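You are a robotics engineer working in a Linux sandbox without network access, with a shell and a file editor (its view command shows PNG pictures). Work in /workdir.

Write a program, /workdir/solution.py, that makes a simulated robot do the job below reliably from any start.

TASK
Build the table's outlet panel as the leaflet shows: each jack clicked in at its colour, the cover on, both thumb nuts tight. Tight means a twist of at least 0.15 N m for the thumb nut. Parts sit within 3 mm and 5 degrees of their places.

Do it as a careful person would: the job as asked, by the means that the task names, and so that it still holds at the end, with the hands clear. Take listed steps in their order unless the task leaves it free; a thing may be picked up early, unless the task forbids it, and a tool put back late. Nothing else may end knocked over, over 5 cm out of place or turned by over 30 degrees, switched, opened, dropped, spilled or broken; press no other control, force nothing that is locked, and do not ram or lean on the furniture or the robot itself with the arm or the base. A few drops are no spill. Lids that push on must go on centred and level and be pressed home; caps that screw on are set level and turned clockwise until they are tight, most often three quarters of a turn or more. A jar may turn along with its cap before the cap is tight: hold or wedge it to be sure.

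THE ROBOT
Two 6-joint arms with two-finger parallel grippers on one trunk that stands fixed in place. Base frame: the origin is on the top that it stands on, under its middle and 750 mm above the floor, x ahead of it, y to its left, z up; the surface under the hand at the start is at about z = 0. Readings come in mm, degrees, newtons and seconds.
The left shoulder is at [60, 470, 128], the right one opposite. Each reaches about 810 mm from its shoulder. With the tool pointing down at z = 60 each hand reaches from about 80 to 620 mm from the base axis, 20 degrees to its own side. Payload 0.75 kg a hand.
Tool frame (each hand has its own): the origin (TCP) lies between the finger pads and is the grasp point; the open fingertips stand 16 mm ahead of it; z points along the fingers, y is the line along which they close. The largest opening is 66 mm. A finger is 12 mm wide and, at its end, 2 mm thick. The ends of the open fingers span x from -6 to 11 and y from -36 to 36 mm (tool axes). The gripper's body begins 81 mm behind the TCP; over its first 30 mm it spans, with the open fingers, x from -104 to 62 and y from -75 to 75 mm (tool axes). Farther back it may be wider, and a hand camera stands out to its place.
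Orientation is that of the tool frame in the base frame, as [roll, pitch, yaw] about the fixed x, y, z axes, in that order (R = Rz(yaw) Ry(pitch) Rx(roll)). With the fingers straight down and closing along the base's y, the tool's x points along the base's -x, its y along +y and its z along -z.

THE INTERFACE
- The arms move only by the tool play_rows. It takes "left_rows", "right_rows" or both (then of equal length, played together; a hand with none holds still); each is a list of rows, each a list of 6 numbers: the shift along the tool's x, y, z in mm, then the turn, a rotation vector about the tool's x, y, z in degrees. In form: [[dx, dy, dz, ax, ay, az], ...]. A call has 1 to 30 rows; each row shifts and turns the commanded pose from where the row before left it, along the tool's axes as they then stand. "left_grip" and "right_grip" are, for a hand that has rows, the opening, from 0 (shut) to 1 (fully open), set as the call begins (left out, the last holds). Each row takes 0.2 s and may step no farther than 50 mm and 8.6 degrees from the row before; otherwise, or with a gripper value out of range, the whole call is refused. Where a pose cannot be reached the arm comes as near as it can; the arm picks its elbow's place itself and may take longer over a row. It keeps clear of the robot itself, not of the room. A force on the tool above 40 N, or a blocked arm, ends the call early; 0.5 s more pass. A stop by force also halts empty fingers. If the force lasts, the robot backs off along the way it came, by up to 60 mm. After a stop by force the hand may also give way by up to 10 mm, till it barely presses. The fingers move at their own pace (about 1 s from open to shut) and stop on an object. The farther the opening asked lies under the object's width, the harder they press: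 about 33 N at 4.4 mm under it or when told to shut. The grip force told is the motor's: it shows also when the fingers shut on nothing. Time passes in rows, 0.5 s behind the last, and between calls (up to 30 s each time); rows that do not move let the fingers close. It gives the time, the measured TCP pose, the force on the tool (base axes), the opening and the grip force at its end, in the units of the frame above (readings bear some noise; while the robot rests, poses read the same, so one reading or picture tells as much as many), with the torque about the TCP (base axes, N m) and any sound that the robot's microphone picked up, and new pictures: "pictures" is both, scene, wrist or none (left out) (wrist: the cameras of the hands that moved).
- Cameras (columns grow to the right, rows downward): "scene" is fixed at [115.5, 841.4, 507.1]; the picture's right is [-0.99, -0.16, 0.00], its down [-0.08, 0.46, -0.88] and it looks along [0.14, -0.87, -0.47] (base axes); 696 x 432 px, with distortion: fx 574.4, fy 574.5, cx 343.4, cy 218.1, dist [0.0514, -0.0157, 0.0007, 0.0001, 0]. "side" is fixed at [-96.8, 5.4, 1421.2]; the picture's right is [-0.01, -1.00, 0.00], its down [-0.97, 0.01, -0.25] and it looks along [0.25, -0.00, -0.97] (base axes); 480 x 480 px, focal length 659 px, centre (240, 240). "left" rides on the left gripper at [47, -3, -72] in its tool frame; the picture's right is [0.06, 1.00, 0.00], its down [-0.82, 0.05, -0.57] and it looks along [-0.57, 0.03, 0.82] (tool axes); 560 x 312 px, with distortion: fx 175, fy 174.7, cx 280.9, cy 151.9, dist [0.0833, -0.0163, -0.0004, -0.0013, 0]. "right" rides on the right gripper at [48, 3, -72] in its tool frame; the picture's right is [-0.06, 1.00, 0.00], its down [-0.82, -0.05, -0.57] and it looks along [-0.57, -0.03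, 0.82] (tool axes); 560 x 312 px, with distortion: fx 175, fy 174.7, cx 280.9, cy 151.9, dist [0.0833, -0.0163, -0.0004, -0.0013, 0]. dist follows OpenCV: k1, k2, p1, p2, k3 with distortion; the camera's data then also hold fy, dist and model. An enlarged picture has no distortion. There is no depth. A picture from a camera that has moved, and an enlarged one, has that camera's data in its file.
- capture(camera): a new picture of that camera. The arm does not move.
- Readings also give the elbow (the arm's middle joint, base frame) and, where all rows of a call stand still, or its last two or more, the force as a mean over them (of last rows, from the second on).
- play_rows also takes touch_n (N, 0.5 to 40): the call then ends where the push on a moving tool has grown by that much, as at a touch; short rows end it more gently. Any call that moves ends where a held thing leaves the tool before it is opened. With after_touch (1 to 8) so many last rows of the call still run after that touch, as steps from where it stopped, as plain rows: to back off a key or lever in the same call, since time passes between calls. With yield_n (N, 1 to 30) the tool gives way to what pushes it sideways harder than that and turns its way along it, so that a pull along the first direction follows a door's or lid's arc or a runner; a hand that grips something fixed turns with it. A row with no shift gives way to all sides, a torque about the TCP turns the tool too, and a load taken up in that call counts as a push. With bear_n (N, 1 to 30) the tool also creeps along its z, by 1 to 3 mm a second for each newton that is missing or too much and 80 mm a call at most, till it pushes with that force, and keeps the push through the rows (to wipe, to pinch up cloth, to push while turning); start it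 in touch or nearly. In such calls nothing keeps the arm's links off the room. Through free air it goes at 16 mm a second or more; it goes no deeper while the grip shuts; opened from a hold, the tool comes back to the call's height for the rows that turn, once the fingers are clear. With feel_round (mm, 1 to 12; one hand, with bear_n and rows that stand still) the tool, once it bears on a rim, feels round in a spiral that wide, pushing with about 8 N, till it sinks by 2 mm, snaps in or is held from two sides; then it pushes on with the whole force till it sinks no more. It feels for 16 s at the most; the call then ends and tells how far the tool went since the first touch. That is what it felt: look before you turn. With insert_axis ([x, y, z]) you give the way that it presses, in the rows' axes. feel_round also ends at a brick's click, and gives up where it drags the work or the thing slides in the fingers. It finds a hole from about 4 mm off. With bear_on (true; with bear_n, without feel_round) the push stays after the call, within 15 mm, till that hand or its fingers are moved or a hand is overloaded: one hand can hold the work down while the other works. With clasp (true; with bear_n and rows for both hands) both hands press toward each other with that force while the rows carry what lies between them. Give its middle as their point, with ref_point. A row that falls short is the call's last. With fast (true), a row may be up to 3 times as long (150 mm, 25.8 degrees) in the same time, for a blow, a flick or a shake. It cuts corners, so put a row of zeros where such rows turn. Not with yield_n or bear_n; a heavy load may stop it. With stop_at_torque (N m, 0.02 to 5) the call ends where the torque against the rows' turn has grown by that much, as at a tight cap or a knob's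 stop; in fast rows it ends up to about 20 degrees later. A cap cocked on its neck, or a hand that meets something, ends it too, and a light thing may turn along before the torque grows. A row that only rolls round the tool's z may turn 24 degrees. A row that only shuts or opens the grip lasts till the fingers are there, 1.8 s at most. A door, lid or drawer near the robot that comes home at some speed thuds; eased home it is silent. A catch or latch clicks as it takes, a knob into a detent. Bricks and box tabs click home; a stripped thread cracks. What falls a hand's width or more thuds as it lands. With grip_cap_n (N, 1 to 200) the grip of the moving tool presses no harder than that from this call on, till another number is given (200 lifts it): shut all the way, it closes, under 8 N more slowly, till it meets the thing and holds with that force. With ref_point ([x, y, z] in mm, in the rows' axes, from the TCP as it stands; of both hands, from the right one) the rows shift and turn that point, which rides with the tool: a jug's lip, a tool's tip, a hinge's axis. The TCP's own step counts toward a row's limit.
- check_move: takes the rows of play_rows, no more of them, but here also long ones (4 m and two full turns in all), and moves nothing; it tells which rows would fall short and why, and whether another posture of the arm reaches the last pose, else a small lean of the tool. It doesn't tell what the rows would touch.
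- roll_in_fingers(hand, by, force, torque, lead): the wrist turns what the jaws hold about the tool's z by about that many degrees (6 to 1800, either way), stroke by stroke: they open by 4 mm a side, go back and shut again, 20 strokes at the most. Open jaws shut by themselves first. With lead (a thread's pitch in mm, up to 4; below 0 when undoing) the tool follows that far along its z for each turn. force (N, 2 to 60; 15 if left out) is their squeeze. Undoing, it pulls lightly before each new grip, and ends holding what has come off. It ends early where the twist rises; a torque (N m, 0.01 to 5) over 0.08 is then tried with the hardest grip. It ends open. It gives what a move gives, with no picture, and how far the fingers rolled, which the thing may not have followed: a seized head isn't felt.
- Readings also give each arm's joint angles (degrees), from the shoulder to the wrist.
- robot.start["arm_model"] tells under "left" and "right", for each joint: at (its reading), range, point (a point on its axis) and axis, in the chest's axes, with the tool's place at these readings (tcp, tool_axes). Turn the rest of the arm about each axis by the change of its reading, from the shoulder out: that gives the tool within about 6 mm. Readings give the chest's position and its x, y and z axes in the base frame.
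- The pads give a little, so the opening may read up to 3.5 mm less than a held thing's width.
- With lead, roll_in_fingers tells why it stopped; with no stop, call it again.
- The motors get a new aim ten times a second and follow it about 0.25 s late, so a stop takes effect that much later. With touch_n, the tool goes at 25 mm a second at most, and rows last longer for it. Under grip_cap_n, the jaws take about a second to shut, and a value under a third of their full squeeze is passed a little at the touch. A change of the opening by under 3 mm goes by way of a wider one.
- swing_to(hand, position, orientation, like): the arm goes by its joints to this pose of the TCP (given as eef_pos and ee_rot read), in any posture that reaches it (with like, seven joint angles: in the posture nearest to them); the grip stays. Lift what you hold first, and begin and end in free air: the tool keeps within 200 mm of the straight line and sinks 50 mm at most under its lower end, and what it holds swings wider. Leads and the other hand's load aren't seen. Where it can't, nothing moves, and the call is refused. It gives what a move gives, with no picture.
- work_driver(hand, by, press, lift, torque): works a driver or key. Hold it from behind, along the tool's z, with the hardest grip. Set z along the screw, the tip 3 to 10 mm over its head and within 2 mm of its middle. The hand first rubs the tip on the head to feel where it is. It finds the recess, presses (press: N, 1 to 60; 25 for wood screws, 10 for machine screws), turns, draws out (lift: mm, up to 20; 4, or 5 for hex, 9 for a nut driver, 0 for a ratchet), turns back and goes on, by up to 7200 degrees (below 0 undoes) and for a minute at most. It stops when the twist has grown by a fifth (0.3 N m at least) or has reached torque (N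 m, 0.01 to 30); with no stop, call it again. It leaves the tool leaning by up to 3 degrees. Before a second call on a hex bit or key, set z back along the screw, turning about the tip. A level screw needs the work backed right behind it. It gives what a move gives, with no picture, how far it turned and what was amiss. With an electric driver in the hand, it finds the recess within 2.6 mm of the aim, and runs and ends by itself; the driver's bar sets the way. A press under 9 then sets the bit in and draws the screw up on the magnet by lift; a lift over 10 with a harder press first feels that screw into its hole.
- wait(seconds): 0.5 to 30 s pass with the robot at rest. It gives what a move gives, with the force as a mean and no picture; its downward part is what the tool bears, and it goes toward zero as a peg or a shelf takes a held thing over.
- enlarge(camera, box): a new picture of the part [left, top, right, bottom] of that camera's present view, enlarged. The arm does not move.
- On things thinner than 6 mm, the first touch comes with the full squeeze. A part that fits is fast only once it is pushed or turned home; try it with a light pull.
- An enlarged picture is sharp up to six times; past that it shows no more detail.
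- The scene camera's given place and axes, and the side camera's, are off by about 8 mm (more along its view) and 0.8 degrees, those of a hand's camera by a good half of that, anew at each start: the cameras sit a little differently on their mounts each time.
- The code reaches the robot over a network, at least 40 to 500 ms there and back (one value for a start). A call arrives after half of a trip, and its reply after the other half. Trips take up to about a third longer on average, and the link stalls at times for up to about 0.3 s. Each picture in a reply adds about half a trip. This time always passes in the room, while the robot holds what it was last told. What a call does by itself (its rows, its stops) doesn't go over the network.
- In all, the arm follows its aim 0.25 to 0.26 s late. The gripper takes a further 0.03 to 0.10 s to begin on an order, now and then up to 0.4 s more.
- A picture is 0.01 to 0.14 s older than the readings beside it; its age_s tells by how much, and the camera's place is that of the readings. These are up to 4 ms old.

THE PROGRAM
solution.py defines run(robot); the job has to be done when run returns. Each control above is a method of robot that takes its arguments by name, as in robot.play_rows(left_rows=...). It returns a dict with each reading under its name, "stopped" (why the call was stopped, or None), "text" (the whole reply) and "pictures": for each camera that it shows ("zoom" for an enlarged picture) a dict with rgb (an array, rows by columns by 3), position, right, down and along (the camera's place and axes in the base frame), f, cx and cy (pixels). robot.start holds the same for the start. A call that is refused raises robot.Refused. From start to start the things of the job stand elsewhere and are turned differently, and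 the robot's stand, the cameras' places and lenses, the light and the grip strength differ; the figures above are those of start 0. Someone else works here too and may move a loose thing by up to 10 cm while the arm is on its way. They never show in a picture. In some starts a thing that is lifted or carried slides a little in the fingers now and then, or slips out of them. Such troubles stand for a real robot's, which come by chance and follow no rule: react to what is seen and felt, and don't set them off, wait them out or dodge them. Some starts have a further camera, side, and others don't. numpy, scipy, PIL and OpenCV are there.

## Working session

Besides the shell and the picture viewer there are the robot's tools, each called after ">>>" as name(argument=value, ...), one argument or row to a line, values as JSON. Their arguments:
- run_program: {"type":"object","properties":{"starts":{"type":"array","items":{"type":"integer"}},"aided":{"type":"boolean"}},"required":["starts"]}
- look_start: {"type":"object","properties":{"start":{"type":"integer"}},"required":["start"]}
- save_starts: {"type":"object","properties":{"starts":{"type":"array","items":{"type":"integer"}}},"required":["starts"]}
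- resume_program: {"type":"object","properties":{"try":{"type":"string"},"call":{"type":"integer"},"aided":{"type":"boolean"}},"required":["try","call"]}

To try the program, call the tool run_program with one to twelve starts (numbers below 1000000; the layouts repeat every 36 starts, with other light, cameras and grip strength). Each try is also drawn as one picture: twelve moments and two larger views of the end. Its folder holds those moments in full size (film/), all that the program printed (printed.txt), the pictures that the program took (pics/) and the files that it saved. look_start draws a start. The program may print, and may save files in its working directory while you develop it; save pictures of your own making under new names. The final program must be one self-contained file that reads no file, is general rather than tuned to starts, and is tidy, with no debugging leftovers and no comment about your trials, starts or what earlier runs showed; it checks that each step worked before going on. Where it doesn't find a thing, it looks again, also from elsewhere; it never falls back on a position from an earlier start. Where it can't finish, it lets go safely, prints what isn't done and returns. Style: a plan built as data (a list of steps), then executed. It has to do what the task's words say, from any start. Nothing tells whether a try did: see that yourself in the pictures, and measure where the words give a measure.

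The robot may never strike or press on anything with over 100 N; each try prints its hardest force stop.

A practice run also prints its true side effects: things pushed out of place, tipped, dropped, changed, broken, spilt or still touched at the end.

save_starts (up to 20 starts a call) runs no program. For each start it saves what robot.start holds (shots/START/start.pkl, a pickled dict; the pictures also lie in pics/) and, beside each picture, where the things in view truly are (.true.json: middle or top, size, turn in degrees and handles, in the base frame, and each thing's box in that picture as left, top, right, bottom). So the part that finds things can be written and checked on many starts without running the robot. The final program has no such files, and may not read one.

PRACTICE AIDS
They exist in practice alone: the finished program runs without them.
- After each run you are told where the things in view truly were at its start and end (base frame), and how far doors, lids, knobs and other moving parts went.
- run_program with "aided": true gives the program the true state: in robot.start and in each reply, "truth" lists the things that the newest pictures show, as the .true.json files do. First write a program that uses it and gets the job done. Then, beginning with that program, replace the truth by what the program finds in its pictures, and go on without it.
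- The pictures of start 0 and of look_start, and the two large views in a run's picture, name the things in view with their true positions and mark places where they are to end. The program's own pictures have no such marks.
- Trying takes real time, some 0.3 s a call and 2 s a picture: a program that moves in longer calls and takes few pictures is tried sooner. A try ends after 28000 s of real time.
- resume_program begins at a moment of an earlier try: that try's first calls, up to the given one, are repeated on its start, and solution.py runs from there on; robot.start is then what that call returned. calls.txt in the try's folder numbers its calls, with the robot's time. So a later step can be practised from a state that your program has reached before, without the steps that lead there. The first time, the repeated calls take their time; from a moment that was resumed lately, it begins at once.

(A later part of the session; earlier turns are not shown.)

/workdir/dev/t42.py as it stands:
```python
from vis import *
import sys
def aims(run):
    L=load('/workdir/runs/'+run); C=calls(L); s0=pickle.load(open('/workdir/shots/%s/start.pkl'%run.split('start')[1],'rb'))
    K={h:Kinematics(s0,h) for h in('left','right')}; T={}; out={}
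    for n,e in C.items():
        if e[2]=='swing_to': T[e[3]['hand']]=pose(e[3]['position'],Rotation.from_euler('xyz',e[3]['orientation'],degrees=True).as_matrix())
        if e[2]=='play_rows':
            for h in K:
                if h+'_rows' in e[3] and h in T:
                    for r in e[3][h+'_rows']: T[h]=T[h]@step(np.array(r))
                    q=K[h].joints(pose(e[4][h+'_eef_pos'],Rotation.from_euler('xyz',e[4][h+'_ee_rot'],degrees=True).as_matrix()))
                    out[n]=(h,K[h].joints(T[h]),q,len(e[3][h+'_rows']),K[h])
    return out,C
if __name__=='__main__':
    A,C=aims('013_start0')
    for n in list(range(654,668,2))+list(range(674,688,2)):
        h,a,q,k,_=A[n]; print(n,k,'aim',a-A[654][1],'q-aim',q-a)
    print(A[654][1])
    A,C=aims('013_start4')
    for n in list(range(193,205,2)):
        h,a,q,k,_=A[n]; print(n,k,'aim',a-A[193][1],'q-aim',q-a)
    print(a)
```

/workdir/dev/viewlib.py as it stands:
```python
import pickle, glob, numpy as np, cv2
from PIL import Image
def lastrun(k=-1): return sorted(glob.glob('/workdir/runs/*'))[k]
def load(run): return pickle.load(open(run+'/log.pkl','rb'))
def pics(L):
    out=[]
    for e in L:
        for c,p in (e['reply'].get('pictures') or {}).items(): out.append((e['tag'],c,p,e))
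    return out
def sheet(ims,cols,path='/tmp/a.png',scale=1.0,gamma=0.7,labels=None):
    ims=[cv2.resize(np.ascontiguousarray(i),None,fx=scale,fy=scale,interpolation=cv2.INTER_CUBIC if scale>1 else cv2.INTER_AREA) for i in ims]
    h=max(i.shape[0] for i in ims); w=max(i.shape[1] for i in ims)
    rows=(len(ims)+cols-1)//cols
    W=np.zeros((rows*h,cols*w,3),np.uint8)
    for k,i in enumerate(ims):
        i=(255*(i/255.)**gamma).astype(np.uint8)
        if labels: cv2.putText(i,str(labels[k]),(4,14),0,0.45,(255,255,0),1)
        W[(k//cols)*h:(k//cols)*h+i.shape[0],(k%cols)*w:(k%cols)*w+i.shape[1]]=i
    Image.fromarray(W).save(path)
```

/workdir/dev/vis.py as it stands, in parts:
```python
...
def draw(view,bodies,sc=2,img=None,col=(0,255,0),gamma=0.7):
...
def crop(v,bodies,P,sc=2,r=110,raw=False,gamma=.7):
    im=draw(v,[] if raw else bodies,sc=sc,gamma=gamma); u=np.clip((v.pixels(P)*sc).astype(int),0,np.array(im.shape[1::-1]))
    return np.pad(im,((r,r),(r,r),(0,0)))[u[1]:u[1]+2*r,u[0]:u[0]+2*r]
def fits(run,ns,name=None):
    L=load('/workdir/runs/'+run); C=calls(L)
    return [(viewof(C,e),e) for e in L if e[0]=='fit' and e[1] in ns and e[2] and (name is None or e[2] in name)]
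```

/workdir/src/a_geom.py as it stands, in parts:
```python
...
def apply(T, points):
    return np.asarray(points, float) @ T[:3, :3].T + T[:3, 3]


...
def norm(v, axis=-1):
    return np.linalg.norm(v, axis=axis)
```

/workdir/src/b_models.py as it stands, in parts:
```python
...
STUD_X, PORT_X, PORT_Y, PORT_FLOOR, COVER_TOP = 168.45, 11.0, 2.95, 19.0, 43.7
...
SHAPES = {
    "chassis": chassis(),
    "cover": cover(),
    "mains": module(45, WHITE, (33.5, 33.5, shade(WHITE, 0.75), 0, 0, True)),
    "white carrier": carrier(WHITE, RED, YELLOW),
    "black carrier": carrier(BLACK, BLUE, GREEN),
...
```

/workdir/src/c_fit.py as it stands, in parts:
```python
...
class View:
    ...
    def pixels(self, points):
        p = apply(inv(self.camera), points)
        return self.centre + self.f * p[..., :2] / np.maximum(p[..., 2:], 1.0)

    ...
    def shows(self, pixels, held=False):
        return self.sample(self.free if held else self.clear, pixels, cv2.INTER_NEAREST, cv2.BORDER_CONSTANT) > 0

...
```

```bash
cd /workdir && for s in 0 1 2 3; do cut -d' ' -f3- runs/015_start$s/notes.txt | tr -s ' '; echo; done
```

```text
slow sd [0.23 0.47 0.58 0.1 0.09 0.14 0.07 0.05 0.15 0.11 0.17 0.12] mean [ 0.77 1.17 1.3 -0.07 -0.03 0.09 0.17 0.07 -0.36 -0.09 0.27 0.11]
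slow+8 sd [0.36 0.43 0.44 0.12 0.08 0.14 0.07 0.07 0.08 0.12 0.08 0.11] mean [ 0.86 1.25 0.84 -0.06 -0.01 0.09 0.17 0.12 -0.35 -0.08 0.22 0.1 ]
mid sd [0.94 0.53 0.52 0.09 0.07 0.05 0.08 0.18 0.27 0.11 0.17 0.12] mean [-0.48 0.2 2.15 -0.06 -0.07 0.03 0.05 -0.24 -0.02 -0.06 0.2 0.03]
fast sd [0.92 0.31 0.52 0.09 0.13 0.19 0.04 0.18 0.27 0.08 0.19 0.19] mean [-0.38 -0.64 2.13 -0.17 -0. 0.06 -0. -0.17 -0.14 -0.17 0.32 -0.02]
frozen sd [0.56 0.75 0.74 0.05 0.31 0.06 0.08 0.08 0.04 0.06 0.12 0.12] mean [ 0.56 1.09 0.34 0.1 -0.27 0. 0.09 -0.1 0.12 0.09 -0.28 0.06]
frozen+8 sd [0.74 0.45 1.27 0.04 0.35 0.09 0.06 0.13 0.06 0.06 0.13 0.1 ] mean [ 0.69 1.35 0.05 0.13 0.47 -0.02 0.1 -0.04 0.09 0.11 -0.28 0.1 ]

slow sd [0.24 0.32 0.41 0.08 0.11 0.07 0.08 0.06 0.11 0.08 0.15 0.1 ] mean [ 0.9 1.14 1.37 0.09 -0.3 -0.03 0.12 -0.15 -0.09 0.1 -0.07 0.11]
slow+8 sd [0.63 0.4 0.49 0.06 0.12 0.08 0.08 0.11 0.2 0.07 0.17 0.09] mean [ 1.51 1.34 1.16 0.09 -0.3 -0.01 0.15 -0.03 -0.2 0.1 -0.07 0.13]
mid sd [0.4 0.43 0.67 0.07 0.1 0.17 0.09 0.13 0.13 0.08 0.18 0.19] mean [ 1.17 -0.06 2.07 0.11 -0.23 0.04 -0.08 -0.09 -0.3 0.12 0.16 -0.17]
fast sd [1.07 0.68 0.8 0.11 0.11 0.17 0.13 0.24 0.32 0.11 0.23 0.15] mean [ 1.47 0.95 3.33 0.08 -0.24 0.06 0.1 -0.13 -0.51 0.08 0.4 0.01]
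frozen sd [0.68 0.46 0.84 0.09 0.27 0.09 0.07 0.11 0.08 0.09 0.08 0.16] mean [-0.25 0.91 -0.03 0.12 0.15 -0.07 0.07 -0.08 0.12 0.13 -0.09 0.09]
frozen+8 sd [0.26 0.22 0.73 0.07 0.19 0.09 0.06 0.11 0.1 0.08 0.1 0.11] mean [ 0.15 1.3 0.56 0.1 0.95 -0.1 0.14 -0.18 0.12 0.11 -0.17 0.2 ]

slow sd [0.43 0.34 0.73 0.04 0.1 0.11 0.05 0.06 0.23 0.08 0.23 0.2 ] mean [ 0.37 -0.12 0.61 -0.08 0. -0.1 0.04 0.04 -0.2 -0.14 0.12 0.19]
slow+8 sd [0.53 0.42 0.46 0.03 0.13 0.07 0.07 0.15 0.27 0.09 0.21 0.18] mean [ 0.15 0.12 0.27 -0.09 0.02 -0.05 0.06 0.01 -0.09 -0.14 0.06 0.16]
mid sd [0.96 1.06 1.01 0.11 0.09 0.25 0.09 0.26 0.33 0.16 0.15 0.29] mean [ 0.09 -0.38 1.58 -0.03 0.02 0.07 -0.04 -0.01 -0.3 -0.03 0.34 -0.03]
fast sd [1.49 0.98 1.61 0.11 0.14 0.16 0.12 0.33 0.61 0.14 0.41 0.22] mean [-0.54 -0.15 1.56 0.01 0.07 -0.14 -0. -0.14 -0.08 -0.07 0.25 0.22]
frozen sd [0.53 0.82 1.08 0.09 0.38 0.09 0.11 0.17 0.18 0.15 0.2 0.18] mean [ 0.61 0.67 1.34 0.05 -0.27 -0.02 0.05 -0.11 -0. 0.06 -0.13 0.04]
frozen+8 sd [0.55 0.82 0.82 0.09 0.26 0.1 0.08 0.11 0.14 0.08 0.07 0.07] mean [ 0.59 0.93 1.4 0.11 0.38 -0.06 0.08 -0.14 0.02 0.06 -0.14 0.1 ]

slow sd [0.53 0.37 0.64 0.07 0.15 0.12 0.08 0.22 0.16 0.08 0.15 0.13] mean [ 1.09 0.48 1.1 -0.04 -0.2 0.11 0.15 -0.04 -0.19 -0.05 0.03 0.05]
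slow+8 sd [0.35 0.44 0.42 0.07 0.11 0.12 0.1 0.09 0.15 0.08 0.18 0.16] mean [ 0.82 0.7 0.99 -0.04 -0.2 0.09 0.2 -0.09 -0.13 -0.05 0.01 0.13]
mid sd [0.48 0.44 0.55 0.1 0.04 0.09 0.15 0.09 0.13 0.11 0.13 0.17] mean [ 0.98 0.56 1.9 -0.07 -0.29 -0. 0.19 -0.19 -0.22 -0.08 0.13 0.23]
fast sd [0.83 0.84 1.04 0.07 0.07 0.14 0.21 0.14 0.27 0.08 0.24 0.15] mean [ 0.75 0.33 2.67 -0.07 -0.17 0.03 0.14 -0.21 -0.36 -0.08 0.4 0.14]
frozen sd [0.67 0.42 0.54 0.05 0.43 0.12 0.12 0.13 0.04 0.06 0.17 0.2 ] mean [ 0.25 1.11 0.46 0.14 -0.29 -0.09 0.12 -0.15 0.04 0.16 -0.09 0.15]
frozen+8 sd [0.24 0.59 0.52 0.06 0.22 0.09 0.16 0.12 0.03 0.07 0.07 0.2 ] mean [ 0.75 1.59 0.42 0.11 1.01 -0.06 0.25 -0.16 0.06 0.13 -0.24 0.26]
```

```bash
cd /workdir && sed -n '/^653 /,/^667 /p' runs/013_start0/notes.txt | cut -c1-120 | awk '{$2="";printf "%s;",$0} /miss/{print ""}'; cd dev; cat > t43.py <<'E'
from t42 import *
A,C=aims('013_start0')
for n in range(656,666): 
    r=C[n][4]; print(n,C[n][2],r.get('time_s'),r.get('right_eef_pos'),r.get('right_ee_rot'),[ (np.round(p['position'],1),p.get('age_s')) for p in (r.get('pictures') or {}).values()])
F=fits('013_start0',[659,661,663,665],['chassis'])
sheet([draw(v,[(SHAPES['chassis'],e[5][0])]+[(SHAPES[n],T) for n,T in e[7]],sc=1.25) for v,e in F],2,gamma=1)
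E
python3 t43.py
```

```text
653  wide 0.73 0.73 [-0. 0.1 -0.2 0.8 0.1 -0.3];653  hold 0.73 [-0. 0.2 -0.2 0.7 -0.1 -0.4];653  chassis 0.84 [ 0.1 -0.2 -0.6 -0. -0.1 -0.1];655  hold 0.76 [-0. 0.1 0. 0.3 0.1 -0.2];655  chassis 0.88 [-0.1 -0.1 -0.2 0.1 0. -0. ];655  miss [-0.8 1.6 25.6 -0.1 0.1 0.3];
657  hold 0.69 [-0. 0.2 -0.1 0.6 -0.1 -0.4];657  chassis 0.66 [ 0.1 0.6 0.1 0. -0.1 -0.3];657  miss [-0.1 0.4 27.3 0.4 0.1 0.2];
659  hold 0.70 [-0. 0.1 -0.1 0.4 -0. -0.3];659  chassis 0.64 [ 0.2 1.4 -2.5 0.1 -0.1 -0.2];659  miss [ 0.5 1.8 29.4 -0. -0.2 0.3];
661  hold 0.70 [-0. 0.1 -0.1 0.6 0. -0.4];661  chassis 0.69 [-0.1 -2.1 0.7 -0.2 0.1 0.3];661  miss [ 0.4 -2.9 28.2 0. -0.3 -0.2];
663  hold 0.73 [-0.1 0.2 -0.1 0.7 0.4 -0.4];663  chassis 0.65 [-0.4 2.1 0. 0.1 0. 0.3];663  miss [-0.6 2.4 25.6 0.1 0.1 -0.3];
665  hold 0.70 [-0.1 0.1 -0.2 0.3 0.3 -0.3];665  chassis 0.99 [-0. -2.1 0.7 -0.2 0. 0. ];665  miss [-0.3 -2. 25.6 -0.4 0. -0.1];
667  hold 0.69 [-0.1 0.2 -0.2 0.8 0.3 -0.4];656 play_rows 1081.5 [403.9, -23.2, 68.1] [-179.5, 7.7, -85.6] []
657 enlarge None None None [(array([404.5, -80.1, 132.2]), 0.035)]
658 play_rows 1084.6 [403.5, -22.7, 67.7] [-179.1, 7.8, -85.6] []
659 enlarge None None None [(array([403.6, -80. , 131.7]), 0.03)]
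660 play_rows 1087.6 [406.3, -22.9, 67.1] [-179.1, 7.9, -85.8] []
661 enlarge None None None [(array([406.1, -80.1, 131. ]), 0.044)]
662 play_rows 1090.5 [403.1, -23.3, 64.7] [-179.0, 7.2, -85.5] []
663 enlarge None None None [(array([403. , -79.9, 129.3]), 0.029)]
664 play_rows 1093.5 [405.3, -23.0, 65.4] [-179.0, 7.3, -85.3] []
665 enlarge None None None [(array([405.5, -79.7, 129.8]), 0.04)]
```

View /tmp/a.png

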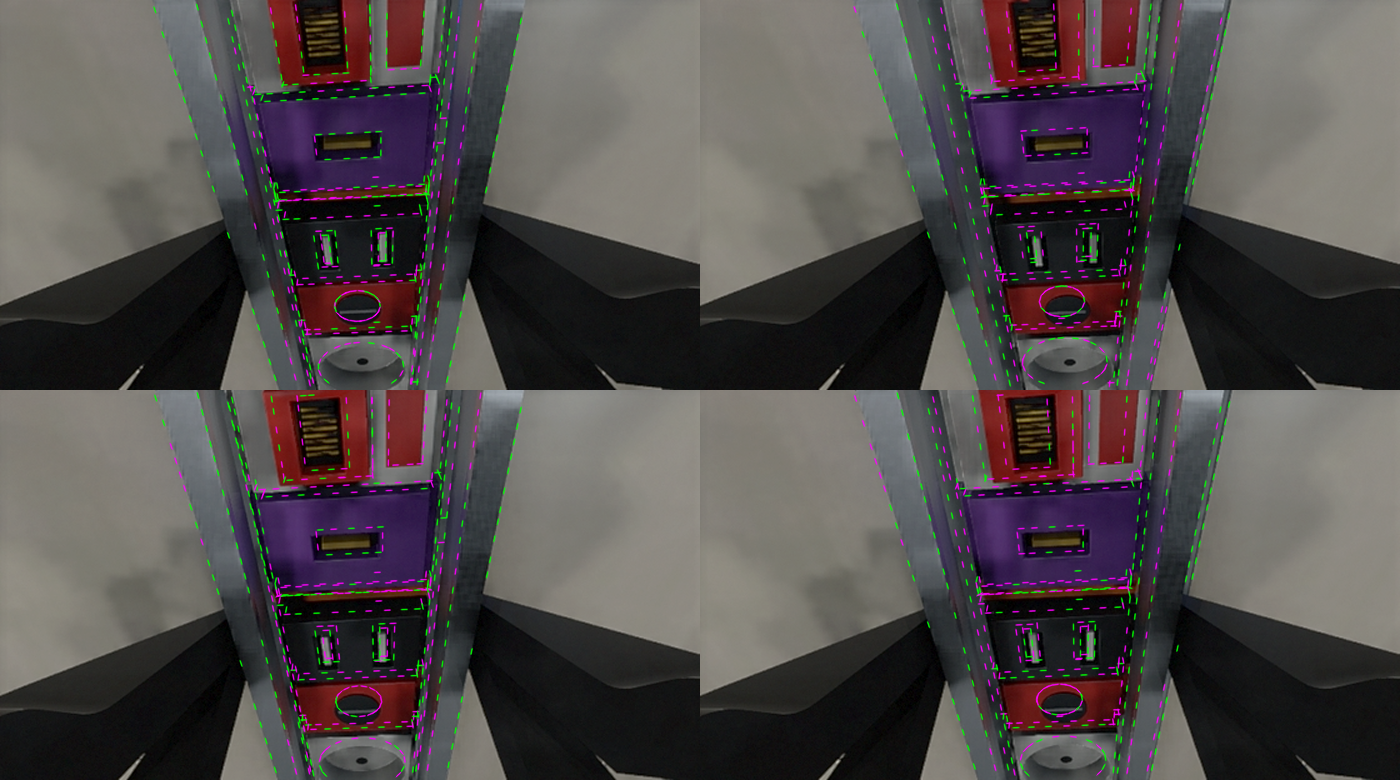

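```bash
cd /workdir/dev; cat > t44.py <<'E'
from vis import *
ims=[];labs=[]
for run,n,x in (('013_start4',141,1),('013_start4',192,-1),('013_start0',33,0),('013_start0',37,0),('013_start0',7,0),('013_start0',11,0),('013_start0',15,0),('013_start0',19,0),('013_start0',41,0),('013_start0',45,0)):
    F=fits(run,range(n-1,n+3),['chassis'])
    for v,e in F[:1]:
        T=e[5][0]
        for x in (1,-1):
            P=apply(T,(x*STUD_X,0,25))
            if v.shows(v.pixels(P[None]))[0] and norm(v.camera[:3,3]-P)<260: ims.append(crop(v,[],P,4,150,raw=True,gamma=.5)); labs.append('%s %d'%(run[-2:],e[1]))
sheet(ims[:8],4,gamma=1,labels=labs)
E
python3 t44.py
```

```text
(no output)
```

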